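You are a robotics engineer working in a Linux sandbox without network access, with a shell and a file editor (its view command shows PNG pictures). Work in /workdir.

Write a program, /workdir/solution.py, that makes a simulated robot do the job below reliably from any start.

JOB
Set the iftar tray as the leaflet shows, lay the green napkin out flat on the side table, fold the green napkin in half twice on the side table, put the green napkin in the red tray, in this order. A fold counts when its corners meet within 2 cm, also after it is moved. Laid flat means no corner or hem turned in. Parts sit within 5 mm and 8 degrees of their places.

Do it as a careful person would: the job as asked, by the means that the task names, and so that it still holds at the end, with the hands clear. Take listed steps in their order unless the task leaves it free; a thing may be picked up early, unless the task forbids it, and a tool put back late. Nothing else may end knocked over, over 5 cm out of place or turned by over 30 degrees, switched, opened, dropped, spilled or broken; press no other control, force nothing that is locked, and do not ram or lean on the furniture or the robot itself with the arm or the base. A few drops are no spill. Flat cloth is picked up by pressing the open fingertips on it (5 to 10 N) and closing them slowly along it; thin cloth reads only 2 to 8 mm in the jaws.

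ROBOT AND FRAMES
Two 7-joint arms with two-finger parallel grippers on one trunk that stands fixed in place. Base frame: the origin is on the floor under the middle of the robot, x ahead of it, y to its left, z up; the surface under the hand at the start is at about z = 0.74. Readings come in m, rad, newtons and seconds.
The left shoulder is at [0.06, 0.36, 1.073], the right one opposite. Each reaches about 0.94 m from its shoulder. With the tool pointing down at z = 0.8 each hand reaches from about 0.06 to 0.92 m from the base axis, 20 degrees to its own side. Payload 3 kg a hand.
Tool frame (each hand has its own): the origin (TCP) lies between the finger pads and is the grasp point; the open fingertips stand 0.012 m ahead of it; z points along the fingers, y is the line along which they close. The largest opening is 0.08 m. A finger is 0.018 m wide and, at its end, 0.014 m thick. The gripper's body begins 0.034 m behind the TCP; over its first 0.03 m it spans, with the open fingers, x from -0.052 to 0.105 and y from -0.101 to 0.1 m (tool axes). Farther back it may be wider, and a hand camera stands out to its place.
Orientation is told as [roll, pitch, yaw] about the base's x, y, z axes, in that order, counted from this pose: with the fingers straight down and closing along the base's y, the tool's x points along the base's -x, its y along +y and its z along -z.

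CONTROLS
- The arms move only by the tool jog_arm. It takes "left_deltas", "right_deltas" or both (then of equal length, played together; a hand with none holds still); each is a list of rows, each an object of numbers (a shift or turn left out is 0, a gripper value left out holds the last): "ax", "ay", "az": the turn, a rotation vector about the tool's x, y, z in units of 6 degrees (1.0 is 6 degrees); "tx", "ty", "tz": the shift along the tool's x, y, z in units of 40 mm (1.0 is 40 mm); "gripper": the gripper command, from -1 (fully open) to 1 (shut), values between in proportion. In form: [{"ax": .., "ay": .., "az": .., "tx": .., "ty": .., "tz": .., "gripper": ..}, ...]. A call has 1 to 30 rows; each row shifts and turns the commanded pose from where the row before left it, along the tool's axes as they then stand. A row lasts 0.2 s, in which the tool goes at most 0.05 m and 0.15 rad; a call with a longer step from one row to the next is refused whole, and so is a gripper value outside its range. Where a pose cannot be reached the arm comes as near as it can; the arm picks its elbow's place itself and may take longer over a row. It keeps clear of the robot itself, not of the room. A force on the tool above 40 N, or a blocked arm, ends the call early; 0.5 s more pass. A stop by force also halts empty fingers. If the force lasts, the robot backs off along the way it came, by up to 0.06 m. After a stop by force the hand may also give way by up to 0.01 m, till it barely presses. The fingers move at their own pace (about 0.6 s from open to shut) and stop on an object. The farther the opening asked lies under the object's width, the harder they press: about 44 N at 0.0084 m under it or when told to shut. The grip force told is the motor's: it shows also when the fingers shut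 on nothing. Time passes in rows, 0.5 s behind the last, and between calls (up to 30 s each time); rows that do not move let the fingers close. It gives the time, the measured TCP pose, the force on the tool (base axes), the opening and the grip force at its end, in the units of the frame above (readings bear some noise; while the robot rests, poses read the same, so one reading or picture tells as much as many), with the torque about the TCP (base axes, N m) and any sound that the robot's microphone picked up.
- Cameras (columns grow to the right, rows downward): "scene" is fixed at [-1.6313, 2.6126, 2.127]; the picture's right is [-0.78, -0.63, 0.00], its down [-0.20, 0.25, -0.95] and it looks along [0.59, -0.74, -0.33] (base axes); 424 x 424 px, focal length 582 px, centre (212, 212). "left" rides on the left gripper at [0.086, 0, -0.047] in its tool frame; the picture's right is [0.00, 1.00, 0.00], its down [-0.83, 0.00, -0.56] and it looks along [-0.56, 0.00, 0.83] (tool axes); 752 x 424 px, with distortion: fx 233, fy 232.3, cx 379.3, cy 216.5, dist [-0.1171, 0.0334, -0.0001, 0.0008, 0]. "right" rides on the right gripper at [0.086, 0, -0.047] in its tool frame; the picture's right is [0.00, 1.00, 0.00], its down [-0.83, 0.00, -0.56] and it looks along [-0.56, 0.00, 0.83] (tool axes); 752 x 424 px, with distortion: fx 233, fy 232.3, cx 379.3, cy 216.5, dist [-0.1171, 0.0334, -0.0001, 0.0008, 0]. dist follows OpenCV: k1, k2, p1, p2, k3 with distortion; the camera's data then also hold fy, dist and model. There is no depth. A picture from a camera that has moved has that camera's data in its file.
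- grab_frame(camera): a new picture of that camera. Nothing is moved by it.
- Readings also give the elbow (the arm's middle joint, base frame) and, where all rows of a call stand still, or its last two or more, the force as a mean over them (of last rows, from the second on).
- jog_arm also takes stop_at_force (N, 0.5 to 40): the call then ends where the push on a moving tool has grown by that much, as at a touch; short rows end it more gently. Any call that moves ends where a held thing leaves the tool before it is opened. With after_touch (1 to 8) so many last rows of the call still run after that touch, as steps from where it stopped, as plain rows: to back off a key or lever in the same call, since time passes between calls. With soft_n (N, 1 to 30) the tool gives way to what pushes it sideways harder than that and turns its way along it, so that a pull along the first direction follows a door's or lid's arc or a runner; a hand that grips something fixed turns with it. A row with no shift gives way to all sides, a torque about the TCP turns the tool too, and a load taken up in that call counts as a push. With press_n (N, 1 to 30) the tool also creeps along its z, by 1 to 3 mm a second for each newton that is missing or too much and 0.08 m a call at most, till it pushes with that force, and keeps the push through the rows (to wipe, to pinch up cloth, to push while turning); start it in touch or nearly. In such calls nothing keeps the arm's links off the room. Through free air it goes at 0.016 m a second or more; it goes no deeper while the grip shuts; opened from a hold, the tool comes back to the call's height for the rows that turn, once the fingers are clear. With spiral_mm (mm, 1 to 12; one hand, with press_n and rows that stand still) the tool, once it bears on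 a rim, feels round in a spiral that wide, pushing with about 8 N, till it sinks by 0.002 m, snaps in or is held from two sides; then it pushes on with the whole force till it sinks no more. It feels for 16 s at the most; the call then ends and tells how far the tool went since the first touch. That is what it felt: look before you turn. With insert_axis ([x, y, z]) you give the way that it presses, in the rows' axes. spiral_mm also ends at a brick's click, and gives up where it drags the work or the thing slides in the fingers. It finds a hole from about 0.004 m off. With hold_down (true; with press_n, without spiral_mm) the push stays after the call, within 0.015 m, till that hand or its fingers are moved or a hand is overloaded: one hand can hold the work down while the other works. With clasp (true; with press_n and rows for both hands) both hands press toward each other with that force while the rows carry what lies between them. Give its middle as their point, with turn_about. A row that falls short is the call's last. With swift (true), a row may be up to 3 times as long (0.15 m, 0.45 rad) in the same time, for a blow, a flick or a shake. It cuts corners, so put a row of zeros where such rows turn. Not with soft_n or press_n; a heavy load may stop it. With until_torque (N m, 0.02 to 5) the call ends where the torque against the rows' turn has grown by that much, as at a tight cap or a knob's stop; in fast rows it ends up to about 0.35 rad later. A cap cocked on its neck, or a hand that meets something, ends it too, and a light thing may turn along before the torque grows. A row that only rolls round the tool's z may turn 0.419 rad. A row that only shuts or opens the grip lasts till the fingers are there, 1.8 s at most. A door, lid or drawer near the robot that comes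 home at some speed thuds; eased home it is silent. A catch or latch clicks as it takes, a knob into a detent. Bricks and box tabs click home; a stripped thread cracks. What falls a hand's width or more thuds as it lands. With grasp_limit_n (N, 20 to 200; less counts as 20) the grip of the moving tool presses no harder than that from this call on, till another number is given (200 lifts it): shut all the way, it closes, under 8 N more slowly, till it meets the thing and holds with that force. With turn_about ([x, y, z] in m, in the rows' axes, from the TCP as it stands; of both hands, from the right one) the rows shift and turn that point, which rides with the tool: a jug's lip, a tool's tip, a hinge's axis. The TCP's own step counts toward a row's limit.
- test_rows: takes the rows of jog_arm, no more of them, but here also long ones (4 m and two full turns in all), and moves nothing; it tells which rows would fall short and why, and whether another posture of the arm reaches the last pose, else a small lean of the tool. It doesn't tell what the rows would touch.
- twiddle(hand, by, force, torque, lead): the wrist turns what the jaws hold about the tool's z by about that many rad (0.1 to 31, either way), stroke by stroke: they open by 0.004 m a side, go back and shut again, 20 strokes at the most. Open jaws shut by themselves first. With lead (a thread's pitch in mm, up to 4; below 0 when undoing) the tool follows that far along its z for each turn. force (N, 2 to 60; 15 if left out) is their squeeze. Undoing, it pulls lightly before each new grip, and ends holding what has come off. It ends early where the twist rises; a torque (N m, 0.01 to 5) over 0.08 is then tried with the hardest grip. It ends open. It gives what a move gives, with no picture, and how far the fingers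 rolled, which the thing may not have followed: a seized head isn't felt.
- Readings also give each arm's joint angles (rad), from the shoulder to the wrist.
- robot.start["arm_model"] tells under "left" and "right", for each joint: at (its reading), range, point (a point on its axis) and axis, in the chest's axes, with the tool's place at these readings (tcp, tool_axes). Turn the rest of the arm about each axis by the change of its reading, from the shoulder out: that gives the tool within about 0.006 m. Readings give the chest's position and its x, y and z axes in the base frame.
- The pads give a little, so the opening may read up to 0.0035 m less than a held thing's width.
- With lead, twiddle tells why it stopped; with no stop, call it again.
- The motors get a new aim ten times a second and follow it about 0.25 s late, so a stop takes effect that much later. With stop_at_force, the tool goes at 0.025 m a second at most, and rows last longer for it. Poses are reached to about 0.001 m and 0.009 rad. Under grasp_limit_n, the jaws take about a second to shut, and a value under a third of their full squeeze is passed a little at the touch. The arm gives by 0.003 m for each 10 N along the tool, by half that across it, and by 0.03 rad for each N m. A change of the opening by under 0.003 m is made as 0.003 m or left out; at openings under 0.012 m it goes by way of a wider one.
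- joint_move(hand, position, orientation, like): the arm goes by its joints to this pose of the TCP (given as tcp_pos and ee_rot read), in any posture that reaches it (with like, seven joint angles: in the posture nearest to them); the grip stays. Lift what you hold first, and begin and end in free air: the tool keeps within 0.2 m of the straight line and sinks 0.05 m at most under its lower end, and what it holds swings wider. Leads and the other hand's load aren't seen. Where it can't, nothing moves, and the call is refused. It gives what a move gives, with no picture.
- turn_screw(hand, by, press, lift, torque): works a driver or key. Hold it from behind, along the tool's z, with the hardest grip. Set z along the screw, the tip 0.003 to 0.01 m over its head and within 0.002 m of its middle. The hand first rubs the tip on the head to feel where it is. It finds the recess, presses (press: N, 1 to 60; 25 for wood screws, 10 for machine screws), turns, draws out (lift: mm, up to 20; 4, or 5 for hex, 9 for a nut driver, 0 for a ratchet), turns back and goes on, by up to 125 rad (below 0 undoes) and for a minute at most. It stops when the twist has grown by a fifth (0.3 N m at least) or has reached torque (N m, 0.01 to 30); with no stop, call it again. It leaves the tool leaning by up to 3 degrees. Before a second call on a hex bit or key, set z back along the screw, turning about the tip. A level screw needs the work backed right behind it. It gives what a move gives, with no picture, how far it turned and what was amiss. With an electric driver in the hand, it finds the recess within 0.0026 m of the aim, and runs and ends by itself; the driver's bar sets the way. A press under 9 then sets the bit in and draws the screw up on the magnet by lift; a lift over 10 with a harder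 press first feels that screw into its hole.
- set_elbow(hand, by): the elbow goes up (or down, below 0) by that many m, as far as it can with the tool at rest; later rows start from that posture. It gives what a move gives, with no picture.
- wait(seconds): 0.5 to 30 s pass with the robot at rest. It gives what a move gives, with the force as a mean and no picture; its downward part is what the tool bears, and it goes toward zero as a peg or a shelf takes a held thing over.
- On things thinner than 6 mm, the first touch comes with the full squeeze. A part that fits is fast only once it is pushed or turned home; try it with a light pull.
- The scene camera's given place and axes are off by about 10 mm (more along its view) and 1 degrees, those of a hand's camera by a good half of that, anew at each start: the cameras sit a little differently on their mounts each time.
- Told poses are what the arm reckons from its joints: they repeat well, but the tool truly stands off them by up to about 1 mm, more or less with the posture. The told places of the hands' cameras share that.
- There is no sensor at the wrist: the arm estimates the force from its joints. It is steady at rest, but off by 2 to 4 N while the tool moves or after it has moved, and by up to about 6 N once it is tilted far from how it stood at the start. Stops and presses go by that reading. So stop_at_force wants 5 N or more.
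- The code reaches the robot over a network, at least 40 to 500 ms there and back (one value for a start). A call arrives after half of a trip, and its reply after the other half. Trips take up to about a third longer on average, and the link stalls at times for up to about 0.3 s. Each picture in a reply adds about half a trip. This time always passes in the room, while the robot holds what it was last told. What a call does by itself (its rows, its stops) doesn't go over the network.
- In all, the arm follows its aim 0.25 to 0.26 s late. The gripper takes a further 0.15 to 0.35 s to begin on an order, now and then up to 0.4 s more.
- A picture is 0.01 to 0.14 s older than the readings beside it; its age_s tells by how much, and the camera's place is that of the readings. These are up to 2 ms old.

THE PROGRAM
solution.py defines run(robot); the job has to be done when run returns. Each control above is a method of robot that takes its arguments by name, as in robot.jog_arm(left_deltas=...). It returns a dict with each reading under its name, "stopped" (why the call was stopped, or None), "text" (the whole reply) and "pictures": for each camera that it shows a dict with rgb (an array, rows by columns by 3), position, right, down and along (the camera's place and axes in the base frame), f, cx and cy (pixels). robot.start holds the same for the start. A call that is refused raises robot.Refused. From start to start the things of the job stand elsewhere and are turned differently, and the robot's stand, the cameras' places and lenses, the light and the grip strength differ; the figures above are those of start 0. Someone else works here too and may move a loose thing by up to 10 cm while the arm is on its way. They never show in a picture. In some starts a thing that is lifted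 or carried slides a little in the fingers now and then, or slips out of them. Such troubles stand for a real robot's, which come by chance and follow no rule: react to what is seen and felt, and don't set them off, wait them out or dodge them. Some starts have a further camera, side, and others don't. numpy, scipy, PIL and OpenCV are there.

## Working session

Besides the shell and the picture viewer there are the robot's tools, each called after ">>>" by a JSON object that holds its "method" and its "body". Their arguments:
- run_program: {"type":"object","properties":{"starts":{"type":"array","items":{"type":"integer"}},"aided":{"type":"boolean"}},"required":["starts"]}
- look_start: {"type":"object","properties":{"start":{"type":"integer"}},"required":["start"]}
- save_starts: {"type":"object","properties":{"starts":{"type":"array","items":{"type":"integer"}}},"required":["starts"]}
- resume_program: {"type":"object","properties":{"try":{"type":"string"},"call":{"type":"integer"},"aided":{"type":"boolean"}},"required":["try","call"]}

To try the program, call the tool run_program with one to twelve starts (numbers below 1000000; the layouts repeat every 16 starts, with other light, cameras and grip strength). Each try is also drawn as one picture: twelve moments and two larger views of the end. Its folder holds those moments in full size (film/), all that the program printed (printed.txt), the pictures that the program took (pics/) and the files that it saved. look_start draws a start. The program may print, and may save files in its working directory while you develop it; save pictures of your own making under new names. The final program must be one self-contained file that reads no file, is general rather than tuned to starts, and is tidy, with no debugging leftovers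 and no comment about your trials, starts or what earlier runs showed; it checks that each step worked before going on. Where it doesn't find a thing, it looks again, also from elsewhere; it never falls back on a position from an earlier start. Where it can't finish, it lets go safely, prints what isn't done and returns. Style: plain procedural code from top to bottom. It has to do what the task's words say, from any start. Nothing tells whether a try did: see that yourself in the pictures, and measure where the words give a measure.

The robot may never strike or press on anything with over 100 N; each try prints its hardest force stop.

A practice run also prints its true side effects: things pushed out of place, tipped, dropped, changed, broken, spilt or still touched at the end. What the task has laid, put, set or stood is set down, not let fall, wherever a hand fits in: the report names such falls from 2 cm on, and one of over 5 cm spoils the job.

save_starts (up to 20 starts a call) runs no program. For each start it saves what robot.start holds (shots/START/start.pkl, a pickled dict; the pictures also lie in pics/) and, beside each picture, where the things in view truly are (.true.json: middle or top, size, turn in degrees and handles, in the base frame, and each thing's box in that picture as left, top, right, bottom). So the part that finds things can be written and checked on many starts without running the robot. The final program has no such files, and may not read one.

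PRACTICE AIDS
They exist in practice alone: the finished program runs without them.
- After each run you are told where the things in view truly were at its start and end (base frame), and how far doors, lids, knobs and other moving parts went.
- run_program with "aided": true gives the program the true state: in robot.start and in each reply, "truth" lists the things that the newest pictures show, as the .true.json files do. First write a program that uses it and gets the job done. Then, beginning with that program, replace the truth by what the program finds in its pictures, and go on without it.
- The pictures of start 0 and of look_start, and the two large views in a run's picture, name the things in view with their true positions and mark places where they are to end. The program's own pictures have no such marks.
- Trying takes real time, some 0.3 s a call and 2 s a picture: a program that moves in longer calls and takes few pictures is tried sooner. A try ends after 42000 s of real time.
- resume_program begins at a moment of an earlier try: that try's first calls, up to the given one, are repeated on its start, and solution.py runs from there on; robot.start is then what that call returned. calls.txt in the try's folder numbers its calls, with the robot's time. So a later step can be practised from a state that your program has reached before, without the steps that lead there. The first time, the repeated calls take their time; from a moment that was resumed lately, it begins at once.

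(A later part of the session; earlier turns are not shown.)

```bash
cd /workdir && cat src/a_motion.py src/b_camera.py
```

```text
import itertools

import cv2
import numpy as np
from scipy import ndimage
from scipy.optimize import least_squares
from scipy.spatial.transform import Rotation

HANDS = ("left", "right")
UP = np.array([0.0, 0.0, 1.0])
TOOL_DOWN = np.diag([-1.0, 1.0, -1.0])
TIP = 0.012           # fingertips ahead of the TCP
MAX_GAP = 0.08
TABLE_Z = 0.74

# What the program knows: the robot, its last readings, and all that it has measured.
S = {}


# ---------------------------------------------------------------- geometry

def unit(v):
    return np.asarray(v, float) / max(np.linalg.norm(v), 1e-12)


def wrap(angle, period=360.0):
    return (angle + period / 2) % period - period / 2


def heading(v):
    return np.degrees(np.arctan2(v[1], v[0]))


def direction(degrees):
    return np.array([np.cos(np.radians(degrees)), np.sin(np.radians(degrees))])


def at(xy, z):
    return np.array([xy[0], xy[1], z], float)


def turn(axis, degrees):
    return Rotation.from_rotvec(unit(axis) * np.radians(degrees)).as_matrix()


def attitude(yaw, pitch=0.0, roll=0.0):
    """Tool axes. At yaw 0 the camera looks along +x; a positive pitch lifts it."""
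    return Rotation.from_euler("xyz", [roll, pitch, yaw], degrees=True).as_matrix() @ TOOL_DOWN


# ---------------------------------------------------------------- moving

def pose(hand):
    reading = S["reading"]
    axes = Rotation.from_euler("xyz", reading[hand + "_ee_rot"]).as_matrix() @ TOOL_DOWN
    return np.array(reading[hand + "_tcp_pos"]), axes


def gap(hand):
    return S["reading"][hand + "_finger_gap"]


def force(hand):
    return np.array(S["reading"][hand + "_wrist_force"])


def grip_value(opening):
    return float(np.clip(1 - 2 * opening / MAX_GAP, -1, 1))


def jog(rows, **options):
    S["reading"] = S["robot"].jog_arm(**{hand + "_deltas": r for hand, r in rows.items()}, **options)
    return S["reading"]["stopped"]


def angles_of(hand, axes):
    """The tool's yaw, counted within the span of this hand's wrist, and its lean about the base's x and y."""
    hinge = np.cross(-UP, axes[:, 2])
    lean = unit(hinge) * np.degrees(np.arctan2(np.linalg.norm(hinge), -axes[2, 2]))
    yaw = heading(Rotation.from_rotvec(-lean, degrees=True).apply(-axes[:, 0]))
    middle = np.interp(np.linalg.norm(lean), [45, 90], [70, 15]) * (1 if hand == "right" else -1)
    return np.array([middle + wrap(yaw - middle), lean[0], lean[1]])


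def axes_of(angles):
    return Rotation.from_rotvec([angles[1], angles[2], 0], degrees=True).as_matrix() @ attitude(angles[0])


def row_between(a, b):
    shift = a[1].T @ (b[0] - a[0]) / 0.04
    twist = Rotation.from_matrix(a[1].T @ b[1]).as_rotvec(degrees=True) / 6
    return dict(zip(("tx", "ty", "tz", "ax", "ay", "az"), map(float, (*shift, *twist))))


def rows_along(paths, step, swing=7.5):
    """Rows that lead each hand through its poses, the hands keeping pace."""
    last = {hand: pose(hand) for hand in paths}
    rows = {hand: [] for hand in paths}
    for goals in zip(*paths.values()):
        legs = {hand: (last[hand][0], np.asarray(goal[0]) - last[hand][0], angles_of(hand, last[hand][1]),
                       angles_of(hand, goal[1]) - angles_of(hand, last[hand][1]))
                for hand, goal in zip(paths, goals)}
        count = max(max(np.linalg.norm(leg[1]) / step, (abs(leg[3][0]) + np.hypot(*leg[3][1:])) / swing) for leg in legs.values())
        count = max(1, int(np.ceil(count)))
        for hand, (place, shift, angles, change) in legs.items():
            for part in np.arange(1, count + 1) / count:
                here = place + part * shift, axes_of(angles + part * change)
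                rows[hand].append(row_between(last[hand], here))
                last[hand] = here
    return rows


def over_table(place, axes):
    """Whether fingertips, hand, camera and wrist all stay over the table in this pose."""
    hand = np.array([[0, 0, TIP - 0.002], [0.105, 0, -0.034], [-0.052, 0, -0.034], [0, 0.102, -0.034], [0, -0.102, -0.034]])
    return min((hand @ axes[2]).min(), -0.21 * axes[2, 2] - 0.11) + place[2] > TABLE_Z


def follow(paths, step=0.045, opening=None, **options):
    """Move through the poses in paths[hand]. Gives the reason of a stop, or None."""
    if not all(over_table(*goal) for path in paths.values() for goal in path):
        return "no room over the table"
    rows = rows_along(paths, step)
    if opening is not None:
        for r in rows.values():
            r[0]["gripper"] = grip_value(opening)
    for first in range(0, len(next(iter(rows.values()))), 30):
        stopped = jog({hand: r[first:first + 30] for hand, r in rows.items()}, **options)
        if stopped:
            return stopped
    return None


def move(hand, place, axes=None, **options):
    return follow({hand: [(np.asarray(place, float), pose(hand)[1] if axes is None else axes)]}, **options)


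def set_fingers(hand, opening, **options):
    jog({hand: [{"gripper": grip_value(opening)}]}, **options)
    return gap(hand)


# ---------------------------------------------------------------- cameras

# A hand's camera in its tool frame, as built; the true mount is measured at each start.
CAMERA_PLACE = np.array([0.086, 0.0, -0.047])
CAMERA_AXES = np.array([[0.0, 1.0, 0.0], [-0.827, 0.0, -0.5622], [-0.5622, 0.0, 0.827]]).T


def look(hand):
    """A new picture of this hand's camera, with the pose and opening that the hand had."""
    picture = S["robot"].grab_frame(camera=hand)["pictures"][hand]
    return dict(picture, hand=hand, tool=pose(hand), gap=gap(hand))


def camera_pose(view):
    """Place and axes (right, down, along) of a view's camera, with its mount corrected."""
    mount = S["mount"][view["hand"]]
    place, axes = view["tool"]
    return place + axes @ (CAMERA_PLACE + CAMERA_AXES @ mount[:3]), axes @ CAMERA_AXES @ cv2.Rodrigues(mount[3:])[0]


def project(view, points):
    """Pixels of base-frame points; those that the lens cannot see land far outside the picture."""
    place, axes = camera_pose(view)
    local = (np.asarray(points) - place) @ axes
    depth = np.maximum(local[..., 2], 1e-6)
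    x, y = np.clip(local[..., 0] / depth, -3, 3), np.clip(local[..., 1] / depth, -3, 3)
    k1, k2, p1, p2, k3 = view["dist"]
    r2 = x * x + y * y
    radial = 1 + r2 * (k1 + r2 * (k2 + r2 * k3))
    return np.stack([view["f"] * (x * radial + 2 * p1 * x * y + p2 * (r2 + 2 * x * x)) + view["cx"] - 0.5,
                     view["fy"] * (y * radial + 2 * p2 * x * y + p1 * (r2 + 2 * y * y)) + view["cy"] - 0.5], -1)


def rays(view, pixels):
    """The camera's place and the unit directions in which it sees the pixels."""
    place, axes = camera_pose(view)
    lens = np.array([[view["f"], 0, view["cx"] - 0.5], [0, view["fy"], view["cy"] - 0.5], [0, 0, 1]])
    flat = cv2.undistortPointsIter(np.array(pixels, float).reshape(-1, 1, 2), lens, np.array(view["dist"], float),
                                   None, None, (cv2.TERM_CRITERIA_COUNT, 25, 0))[:, 0]
    ways = np.column_stack([flat, np.ones(len(flat))]) @ axes.T
    return place, ways / np.linalg.norm(ways, axis=1, keepdims=True)


def on_plane(view, pixels, z):
    place, ways = rays(view, pixels)
    return place[:2] + ways[:, :2] * ((z - place[2]) / np.minimum(ways[:, 2], -1e-3))[:, None]


def sample(image, pixels):
    pixels = np.asarray(pixels, np.float32)
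    return cv2.remap(image, pixels[..., 0], pixels[..., 1], cv2.INTER_LINEAR)


def box_corners(xs, ys, zs):
    return np.array([[x, y, z] for x in xs for y in ys for z in zs])


def clear_pixels(view):
    """1 where the picture shows the room, 0 where the hand's own fingers and body may hide it."""
    if "clear" not in view:
        clear = np.zeros(view["rgb"].shape[:2], np.uint8)
        clear[2:-2, 2:-2] = 1
        place, axes = view["tool"]
        half = view["gap"] / 2
        parts = [box_corners([0.0, 0.035], np.linspace(-0.1, 0.1, 9), [-0.032, -0.06])]
        for side in (-1, 1):
            pad = box_corners([-0.011, 0.011], side * (half + np.array([-0.003, 0.017])), [-0.012, 0.014])
            root = box_corners([-0.013, 0.013], side * (half + np.array([-0.003, 0.031])), [-0.03, -0.06])
            parts += [pad, np.vstack([pad[::2], root])]
        for part in parts:
            cv2.fillConvexPoly(clear, cv2.convexHull(project(view, place + part @ axes.T).astype(np.int32)), 0)
        view["clear"] = clear
    return view["clear"]


def plan_grid(low, high, cell):
    """The xy of every cell of a plan; rows run along x, columns along y."""
    return np.stack(np.meshgrid(np.arange(low[0], high[0], cell), np.arange(low[1], high[1], cell), indexing="ij"), -1)


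def raised(xy, z):
    xy = np.asarray(xy, float)
    return np.concatenate([xy, np.full(xy.shape[:-1] + (1,), z)], -1)


def plan_of(view, grid, z):
    """The view as seen from straight above at height z, and where it is valid."""
    pixels = project(view, raised(grid, z))
    return sample(view["rgb"], pixels).astype(np.float32), sample(clear_pixels(view), pixels) > 0
```

```bash
cd /workdir && cat exp/common.py exp/e12.py
```

```text
import pickle, time, builtins, sys, traceback
np.set_printoptions(precision=4,suppress=True,linewidth=200)
cv2.setNumThreads(1)
_f=open('log.txt','w'); _p=open('log.pkl','wb')
def print(*a,**k):
    k.pop('flush',None); builtins.print(*a,**k,file=_f,flush=True)
def tr(name):
    return [t for t in S.get('truth',[]) if t['name']==name]
def _truth(r):
    if r.get('truth'):
        names={t['name'] for t in r['truth']}
        S['truth']=[t for t in S.get('truth',[]) if t['name'] not in names]+r['truth']
def look(hand,tag=''):
    r=S['robot'].grab_frame(camera=hand); _truth(r)
    v=dict(r['pictures'][hand],hand=hand,tool=pose(hand),gap=gap(hand))
    S['npic']=S.get('npic',-1)+1
    who='/'.join(f.name for f in traceback.extract_stack()[:-1] if f.name in globals() and f.name not in('run','main','_run'))
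    pickle.dump(dict(v,rgb=cv2.imencode('.png',v['rgb'])[1],truth=r.get('truth'),tag=tag or who,n=S['npic'],mount={h:m.copy() for h,m in S['mount'].items()},state={k:S[k] for k in ('tray','leaflet','table','board','things') if k in S}),_p); _p.flush()
    print(f"  [pic {S['npic']} {hand} call {S['robot'].n} t {S['reading']['time']} {who}]")
    v['n']=S['npic']
    return v
def rep(h,tag=''):
    r=S['reading']; print(tag,'call',S['robot'].n,'t',r['time'],round(time.time()-S['t0']),r['stopped'],pose(h)[0],angles_of(h,pose(h)[1]).round(1),'F',force(h),'gap',gap(h),r[h+'_finger_force'],flush=True)
def nap():
    n=tr('green napkin')[0]; print('   napkin',n['own_corners'],n['lies_open'],n['top_z']); return np.array(n['own_corners']),np.array(n['centre'])
def keep(name):
    pickle.dump({k:v for k,v in S.items() if k not in('robot','reading','t0','npic')},open(f'{name}.pkl','wb')); print('KEPT',name,'at call',S['robot'].n)
def restore(path):
    S.update(pickle.load(open('/workdir/runs/'+path+'.pkl','rb')))
class Wrap:
    def __init__(s,r): s.r=r; s.n=0
    def __getattr__(s,k):
        a=getattr(s.r,k)
        if k in('start','Refused'): return a
        def f(**kw):
            s.n+=1; r=a(**kw); _truth(r)
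            extra=[l for l in r['text'].split('\n') if not l.startswith(('time','left_','right_','chest','head pan','taken','left joints','right joints','stops so far'))]
            if extra: print('    !',s.n,k,' | '.join(extra)[:300])
            return r
        return f
_run=globals().get('run')
def run(robot):
    robot=Wrap(robot)
    S.update(robot=robot,reading=robot.start,truth=robot.start.get('truth',[]),t0=time.time(),mount={h:np.zeros(6) for h in HANDS},obstacles={},wall=-1.0)
    try: (globals().get('main') or _run)(robot)
    except Exception as e: print("EXC",repr(e),[(f.name,f.lineno) for f in traceback.extract_tb(e.__traceback__)][1:])
_TRAYS=np.array([[.552,-.247],[.529,-.245],[.491,-.283],[.422,-.032],[.424,-.219],[.45,-.042],[.49,-.126],[.411,-.118],[.537,-.228],[.464,.047],[.423,-.036],[.448,-.175],[.42,-.087],[.542,-.252],[.447,-.12],[.434,-.162]])
def layout():
    c=[t for t in tr('red tray') if 'centre' in t][0]['centre']; return int(np.linalg.norm(_TRAYS-c[:2],axis=1).argmin())
import os
START=int(os.getcwd().split('start')[-1]) if 'start' in os.getcwd() else -1
def spy(name,after=None):
    f=globals()[name]
    def g(*a,**k):
        short=lambda x:'{..}' if isinstance(x,dict) else '[..]' if isinstance(x,list) and x and isinstance(x[0],dict) else np.round(x,4) if isinstance(x,float) else x
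        r=f(*a,**k); print(f"{name} call {S['robot'].n} t {S['reading']['time']}:",*[short(x) for x in a],'->',short(r))
        if after: after(r,*a)
        return r
    globals()[name]=g
def true_room():
    T=[t for t in tr('red tray') if 'centre' in t][0]; note_tray(np.r_[T['centre'][:2],T['yaw']])
    L=tr('iftar tray leaflet')[0]; note_leaflet(np.r_[placed(np.r_[L['centre'][:2],L['yaw']],[0,-0.096]),L['yaw']])
    tb=tr('side table')[0]['top']; S['table']=(tb[0]-0.4,tb[1]+0.61); S['wall']=tb[1]-0.61
def seen(n,*a):
    if n: print('   area',round(n['area']/0.09,3),n['whole'],*rectangle_of(n),'hems',[(int(1000*np.linalg.norm(b-a)),int(heading(b-a))) for a,b in hems_of(n)])
    if tr('green napkin'): nap()
def spy_cloth():
    spy('see_napkin',seen); spy('pinch',lambda r,P:[rep(h,'   ') for h in P]); spy('lift_and_lay'); spy('shake_out')
RUNNO=int(os.path.basename(os.getcwd())[:3]) if 'start' in os.getcwd() else -1
def tpinch(P,w,n,step=0.007):
    for h,(p,A) in P.items(): follow({h:route(h,(p+0.04*UP,A),0.83,w)},opening=w)
    follow({h:[g] for h,g in P.items()},step=0.015)
    jog({h:[{}]*4+[{'gripper':grip_value(o)} for o in np.arange(w-step,0.0115,-step)]+[{'gripper':1},{}] for h in P},press_n=n,grasp_limit_n=200)
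    return [(round(pose(h)[0][2],4),gap(h),S['reading'][h+'_finger_force'],force(h)[2]) for h in P]
def rub(h,w,n,step=0.005):
    jog({h:[{}]*3+[{'gripper':grip_value(o)} for o in np.arange(w-step,0.0115,-step)]+[{'gripper':1},{}]},press_n=n,grasp_limit_n=200)
    print('   rub',w,n,'t',S['reading']['time'],round(pose(h)[0][2],4),gap(h),S['reading'][h+'_finger_force'],force(h)[2])
def thick(h,xy,A,tries,want):
    w=tries[0][0]; follow({h:route(h,(at(xy,PINCH_Z+0.04),A),0.82,w)},opening=w); move(h,at(xy,PINCH_Z+0.002),step=0.015)
    for i,(w,n) in enumerate(tries):
        if i: jog({h:[{}]+[{'gripper':grip_value(w)}]},press_n=6)
        rub(h,w,n)
        if gap(h)>want: break
def go(paths,**k):
    st=follow(paths,**k)
    for h,p in paths.items():
        e=np.linalg.norm(pose(h)[0]-p[-1][0]); a=np.degrees(Rotation.from_matrix(pose(h)[1].T@p[-1][1]).magnitude())
        if st or e>0.01 or a>4: print('MISSED',h,st,e,a,S['reading'][h+'_joint angles']); raise RuntimeError
def lay(Q,end,way,length,z0=TABLE_Z):
    hinge=np.cross(at(way,0),UP)
    def R(b,z,r=0): return {h:(p,turn(hinge,-r)@A) for h,(p,A) in Q(end-way*b,z0+z).items()}
    F=lambda L,st:go({h:[q[h] for q in L] for h in L[0]},step=st)
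    F([R(length+0.02,length+0.035)],0.03); [rep(h) for h in R(0,0)]; nap(); look(list(R(0,0))[-1])
    F([R(length-0.03,length-0.015),R(0.5*length-0.01,0.5*length),R(0.02,0.04,10),R(0,0.03,15)],0.022); nap(); look(list(R(0,0))[-1])
    jog({h:[{'gripper':-1}] for h in R(0,0)}); nap()
    F([R(-0.02,0.06,15),R(-0.02,0.15)],0.02); nap()
def shift_row(h,d): return row_between(pose(h),(pose(h)[0]+d,pose(h)[1]))
def main(robot):
    restore('027_start0/fold1'); spot=S['spot']; m=np.array([0.5064,0.0834]); yl=134.4; yaw=44.4
    def W(span,z): return {h:(at(m+s*direction(yl)*span/2,z),attitude(yl-90-90*s,-24)) for h,s in zip(HANDS,(1,-1))}
    for h,g in W(0.16,0.81).items(): go({h:route(h,g,0.86)},opening=0.08)
    follow_pairs([W(0.16,0.768),W(0.16,0.76)],0.015)
    print(jog({h:[{}]*4+[shift_row(h,at(-s*direction(yl)*0.007,0))]*5 for h,s in zip(HANDS,(1,-1))},press_n=5)); rep('left'); rep('right'); nap(); look('right')
    follow_pairs([W(0.1,0.78),W(0.2,0.87)],0.02); nap()
    P=lambda z,s=0.105:pair(m,yaw,s,z)
    follow_pairs([pair(m,90,0.2,0.87),P(0.85)]); jog({h:[{'gripper':grip_value(0.06)}] for h in HANDS}); look('right'); look('left')
    follow_pairs([P(0.764)],0.015); look('right')
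    jog({h:[{'gripper':grip_value(0.03)},{'gripper':1},{}] for h in HANDS}); look('right'); look('left'); nap()
    follow_pairs([P(0.82),P(0.92)],0.025)
    lay(lambda e,z:pair(e,90,0.105,z),spot+[-0.06,-0.0],np.array([-1.,0]),0.15); look('right')
```

```bash
cd /workdir && cat src/c_tray.py src/d_room.py
```

```text
# ---------------------------------------------------------------- the tray and its two rings

TRAY_Z = 0.744
RING_RADIUS = 0.0338
# Places on the tray as the leaflet shows it from above: x to the right, y toward the rings.
BOWL_RING = np.array([-0.046, 0.096])
GLASS_RING = np.array([0.052, 0.096])
FREE_END = np.array([0.0, -0.055])
TRAY_HALF = np.array([0.11, 0.16])


def is_red(rgb):
    r, g, b = np.moveaxis(rgb.astype(np.float32), -1, 0)
    return (r > 1.22 * g + 4) & (g - b < 0.36 * (r - g) + 0.12 * g)


def yellowness(view):
    if "yellowness" not in view:
        rgb = view["rgb"].astype(np.float32)
        view["yellowness"] = rgb[..., 1] - rgb[..., 2]
    return view["yellowness"]


def circle(count):
    return direction(np.arange(count) * 360.0 / count).T


def ring_kernel(radius, width, cell):
    """Answers to a thin bright circle, and not to the edge of a disc."""
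    reach = int((radius + 4 * width) / cell)
    off = (np.hypot(*np.mgrid[-reach:reach + 1, -reach:reach + 1]) * cell - radius) / width
    kernel = (1 - off ** 2) * np.exp(-off ** 2 / 2)
    return ((kernel - kernel.mean()) / np.abs(kernel).sum()).astype(np.float32)


def peaks(score, count, spacing):
    """The cells of the highest local maxima, best first."""
    cells = np.argwhere((score == ndimage.maximum_filter(score, spacing)) & (score > 0))
    return [tuple(c) for c in cells[np.argsort(-score[tuple(cells.T)])[:count]]]


def ring_pixels(view, centre, reach=0.007):
    """Pixels on the middle line of the printed ring near centre."""
    radii = RING_RADIUS + np.arange(-reach - 0.003, reach + 0.00301, 0.00025)
    spokes = circle(72)
    pixels = project(view, raised(centre + spokes[:, None] * radii[None, :, None], TRAY_Z))
    ridge = -ndimage.gaussian_filter1d(sample(yellowness(view), pixels), 5, axis=1, order=2, mode="nearest") * 25
    top = ridge[:, 12:-12].argmax(1) + 12
    rows = np.arange(len(spokes))
    colours = sample(view["rgb"], pixels).astype(np.float32)
    good = is_red(colours[:, :6].mean(1)) & is_red(colours[:, -6:].mean(1)) & sample(clear_pixels(view), pixels).all(1)
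    good &= ridge[rows, top] > max(3.0, 0.4 * np.percentile(ridge[rows, top], 75))
    return pixels[rows, top][good]


def fit_circle(points, start, radius):
    return least_squares(lambda c: np.linalg.norm(points - c, axis=1) - radius, start, loss="soft_l1", f_scale=0.001).x


def rings_in(view):
    """Centres of the printed rings that the view shows, and the red cells around them."""
    middle = camera_pose(view)[0][:2]
    grid = plan_grid(middle - 0.55, middle + 0.55, 0.002)
    rgb, valid = plan_of(view, grid, TRAY_Z)
    red = is_red(cv2.blur(rgb, (3, 3))) & valid
    score = cv2.filter2D((rgb[..., 1] - rgb[..., 2]) * valid, -1, ring_kernel(RING_RADIUS, 0.003, 0.002))
    score *= cv2.blur(red.astype(np.float32), (17, 17)) > 0.6
    rings = []
    for cell in peaks(score, 4, 25):
        pixels = ring_pixels(view, grid[cell])
        if len(pixels) >= 36:
            rings.append(fit_circle(on_plane(view, pixels, TRAY_Z), grid[cell], RING_RADIUS))
    return rings, grid[red]


def placed(frame, points):
    """Base xy of points given in a frame (x, y, heading of its first axis)."""
    return frame[:2] + np.asarray(points) @ np.array([direction(frame[2]), direction(frame[2] + 90)])


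def within(frame, points):
    return (np.asarray(points) - frame[:2]) @ np.array([direction(frame[2]), direction(frame[2] + 90)]).T


def tray_from_rings(view):
    """The frame of the empty tray, or None if the view does not show both rings."""
    rings, red = rings_in(view)
    best, most = None, 3000
    for bowl in rings:
        for glass in rings:
            if abs(np.linalg.norm(glass - bowl) - (GLASS_RING - BOWL_RING)[0]) < 0.012:
                frame = np.array([0.0, 0.0, heading(glass - bowl)])
                frame[:2] = (bowl + glass) / 2 - placed(frame, (BOWL_RING + GLASS_RING) / 2)
                inside = (np.abs(within(frame, red)) < TRAY_HALF).all(1).sum()
                if inside > most:
                    best, most = frame, inside
    return best


def fit_mount(hand, views, tray):
    """Fit the camera's mount and the tray's frame to the rings in the views. Gives the frame and the misfit."""
    seen = []
    for view in views:
        for centre in rings_in(view)[0]:
            ring = min((BOWL_RING, GLASS_RING), key=lambda r: np.linalg.norm(placed(tray, r) - centre))
            seen.append((view, ring, ring_pixels(view, centre)))
    if len(seen) < 6:
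        return tray, np.inf

    def misfit(x):
        S["mount"][hand] = x[:6].copy()
        radii = [np.linalg.norm(on_plane(view, pixels, TRAY_Z) - placed(x[6:], ring), axis=1) for view, ring, pixels in seen]
        return np.concatenate([np.concatenate(radii) - RING_RADIUS, np.repeat(0.01 * x[:6], 25)])

    fit = least_squares(misfit, np.r_[S["mount"][hand], tray], loss="soft_l1", f_scale=0.0005, x_scale=[0.01] * 8 + [1])
    return fit.x[6:], float(np.sqrt(np.mean(misfit(fit.x) ** 2)))


# ---------------------------------------------------------------- the leaflet, and room for the hands

LEAFLET_LEAN = np.radians(28)
# The red patches in the leaflet's lower row of panels: across the sheet, and up along it.
LEAFLET_PATCHES = ([(0.116, 0.019), (0.187, 0.019), (0.187, 0.122), (0.116, 0.122)],
                   [(0.028, 0.112), (0.096, 0.104), (0.073, 0.035), (0.006, 0.045)],
                   [(-0.198, 0.014), (-0.078, 0.014), (-0.078, 0.06), (-0.19, 0.06)],
                   [(-0.078, 0.014), (0.0, 0.014), (0.0, 0.03), (-0.078, 0.03)])
SHOULDER = {"left": np.array([0.06, 0.36, 1.073]), "right": np.array([0.06, -0.36, 1.073])}


def on_leaflet(frame, grid):
    """Base points of sheet points (up, across); the frame lies in the middle of the sheet's foot."""
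    xy = placed(frame, np.stack([grid[..., 1], grid[..., 0] * np.sin(LEAFLET_LEAN)], -1))
    return np.concatenate([xy, TABLE_Z + grid[..., :1] * np.cos(LEAFLET_LEAN)], -1)


def find_leaflet(view):
    """The leaflet's frame and how well it matches the view (1 at best)."""
    cell = 0.005
    model = np.zeros((27, 85), np.float32)
    for patch in LEAFLET_PATCHES:
        cv2.fillPoly(model, [np.round((np.array(patch) + [0.21, 0]) / cell).astype(np.int32)], 1)
    rgb = cv2.blur(view["rgb"], (3, 3)).astype(np.float32)
    red = np.where(clear_pixels(view), is_red(rgb) & (rgb[..., 0] > 1.3 * rgb[..., 1]), 0.4).astype(np.float32)
    grid = plan_grid([0, -0.65], [0.134, 0.65], cell)
    best, best_match = None, -1.0
    for x in np.arange(0.52, 0.96, 0.008):
        for yaw in np.arange(-123.0, -56.0, 3.0):
            frame = np.array([x, view["position"][1], yaw])
            match = cv2.matchTemplate(sample(red, project(view, on_leaflet(frame, grid))), model, cv2.TM_CCOEFF_NORMED)[0]
            if match.max() > best_match:
                best, best_match = np.r_[placed(frame, [grid[0, match.argmax() + 42, 1], 0]), yaw], match.max()
    return best, best_match


def note_leaflet(frame):
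    sheet = on_leaflet(frame, plan_grid([0, -0.215], [0.305, 0.216], 0.01)).reshape(-1, 3)
    stand = raised(placed(frame, plan_grid([-0.215, 0], [0.216, 0.2], 0.01).reshape(-1, 2)), TABLE_Z + 0.003)
    S["leaflet"] = frame
    S["obstacles"]["leaflet"] = np.vstack([sheet, stand])


def note_tray(frame):
    cells = plan_grid(-TRAY_HALF, TRAY_HALF + 0.001, 0.005).reshape(-1, 2)
    rim = cells[(np.abs(cells) > TRAY_HALF - 0.006).any(1)]
    S["tray"] = frame
    S["obstacles"]["tray"] = raised(placed(frame, rim), TABLE_Z + 0.016)


def hand_boxes(opening):
    """The hand as boxes (low corner, high corner) in its tool frame; the fingers come first."""
    half = opening / 2
    return np.array([[[-0.009, half, -0.01], [0.009, half + 0.014, TIP]],
                     [[-0.009, -half - 0.014, -0.01], [0.009, -half, TIP]],
                     [[-0.011, half + 0.003, -0.034], [0.011, half + 0.026, -0.01]],
                     [[-0.011, -half - 0.026, -0.034], [0.011, -half - 0.003, -0.01]],
                     [[-0.026, -0.103, -0.11], [0.026, 0.103, -0.034]],
                     [[-0.052, -0.02, -0.11], [-0.026, 0.02, -0.034]],
                     [[0.026, -0.025, -0.1], [0.106, 0.025, -0.034]],
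                     [[-0.055, -0.06, -0.3], [0.06, 0.06, -0.09]]])


def clearance(place, axes, opening=MAX_GAP, ignore=()):
    """The least distance of the hand in this pose from the known things, the wall and, fingers aside, the table."""
    boxes = hand_boxes(opening)
    body = place + np.vstack([box_corners(*box.T) for box in boxes[4:]]) @ axes.T
    least = min(0.1, body[:, 2].min() - TABLE_Z, body[:, 1].min() - S["wall"])
    for name, points in S["obstacles"].items():
        near = points[np.abs(points - place).max(1) < 0.33]
        if name not in ignore and len(near):
            local = ((near - place) @ axes)[:, None]
            outside = np.maximum(boxes[:, 0] - local, local - boxes[:, 1])
            least = min(least, (np.linalg.norm(np.maximum(outside, 0), axis=2) + np.minimum(outside.max(2), 0)).min())
    return least


def reach_margin(hand, place, axes):
    """How far the pose lies inside the arm's reach, in metres; below 0 it is out of reach."""
    arm = place - 0.207 * axes[:, 2] - SHOULDER[hand]
    outward = unit(at(arm, 0) - axes[:, 2] * (at(arm, 0) @ axes[:, 2]))
    length = np.linalg.norm(arm - 0.088 * outward)
    twist = np.degrees(np.arctan2(-outward @ axes[:, 1], -outward @ axes[:, 0]))
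    twist = wrap(twist - (45 if hand == "right" else -45))
    return min(0.7 - length, length - 0.23, (148 - abs(twist)) * 0.003)


def in_reach(hand, place, axes):
    """The pose at place, leaned toward or away from the shoulder as little as the arm needs."""
    place = np.asarray(place, float)
    hinge = np.cross(place - SHOULDER[hand], UP)
    leaned = (turn(hinge, lean) @ axes for lean in sorted(range(-45, 46, 3), key=abs))
    return place, next((a for a in leaned if reach_margin(hand, place, a) > 0), axes)


def viewing_pose(target, yaw, pitch, distance):
    """The pose in which the camera sees target from that distance, well clear of the fingers."""
    axes = attitude(yaw, pitch)
    sight = axes @ np.array([-np.sin(np.radians(42)), 0, np.cos(np.radians(42))])
    return target - distance * sight - axes @ CAMERA_PLACE, axes


def way_is_clear(hand, start, goal, opening=MAX_GAP, ignore=(), margin=0.012):
    first, last = angles_of(hand, start[1]), angles_of(hand, goal[1])
    count = int(max(np.linalg.norm(goal[0] - start[0]) / 0.02, np.abs(last - first).sum() / 10)) + 2
    return all(clearance(start[0] + part * (goal[0] - start[0]), axes_of(first + part * (last - first)), opening, ignore) > margin
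               for part in np.linspace(0, 1, count)[1:-1])


def route(hand, goal, lowest=0.0, opening=MAX_GAP, ignore=()):
    """Poses that lead to goal: up as far as is needed, across, and down."""
    start = pose(hand)
    for back in (0.0, 0.08):
        for z in np.arange(max(lowest, min(start[0][2], goal[0][2])), 1.06, 0.02):
            path = [(at(p, max(z, p[2])), axes) for p, axes in (start, goal)]
            if back:
                path[1:1] = [(p - [back if p[0] > 0.45 else 0, 0, 0], axes) for p, axes in path]
            if all(way_is_clear(hand, a, b, opening, ignore) for a, b in zip(path, path[1:])):
                return path + [goal]
    return [(at(p, max(1.06, p[2])), axes) for p, axes in (start, goal)] + [goal]


def look_at(hand, target, yaw, pitch=25.0, distance=0.24):
    """A view of target from about the asked side, or None if the hand finds no room for it."""
    for more_yaw in (0, 20, -20, 45, -45):
        for more_pitch, farther in ((0, 0), (0, 0.04), (-15, 0.02), (-15, 0.07), (-30, 0.05), (-30, 0.12), (-40, 0.16)):
            goal = viewing_pose(target, yaw + more_yaw, max(pitch + more_pitch, -20), distance + farther)
            if reach_margin(hand, *goal) > 0 and clearance(*goal) > 0.025:
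                if follow({hand: route(hand, goal)}, opening=MAX_GAP):
                    return None
                return look(hand)
    return None


def bearing(hand, xy):
    return heading(np.asarray(xy)[:2] - SHOULDER[hand][:2])


def park(hand):
    side = 1 if hand == "left" else -1
    y = S["tray"][1] + (0.5 if hand == "left" else -0.3)
    follow({hand: route(hand, (np.array([0.42, y, 1.0]), attitude(-20 * side)))})


def calibrate(hand):
    """Look at the two rings from several sides and fit the camera's mount to them."""
    side = 1 if hand == "right" else -1
    target = at(placed(S["tray"], (BOWL_RING + GLASS_RING) / 2), TRAY_Z)
    views = [look_at(hand, target, bearing(hand, target) + side * yaw, pitch, distance)
             for yaw, pitch, distance in ((-50, 28, 0.25), (0, -5, 0.3), (55, 30, 0.34), (115, 20, 0.25))]
    frame, misfit = fit_mount(hand, [view for view in views if view], S["tray"])
    return frame if misfit < 0.0007 else None


def find_tray(hand):
    """Find the empty tray from above, looking from further places if need be."""
    y = S["tray"][1] if "tray" in S else pose(hand)[0][1] + 0.05
    for x, aside in ((0.5, 0.0), (0.58, 0.1), (0.45, -0.1), (0.5, 0.2)):
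        move(hand, [x, y + aside, 1.05], attitude(0, 20), opening=MAX_GAP)
        frame = tray_from_rings(look(hand))
        if frame is not None:
            note_tray(frame)
            return True
    return False


def locate_leaflet(hand):
    for aside in (0.0, 0.12, -0.12):
        move(hand, [0.53, S["tray"][1] + aside, 1.05], attitude(0, -12))
        frame, match = find_leaflet(look(hand))
        if match > 0.55:
            note_leaflet(frame)
            return True
    return False
```

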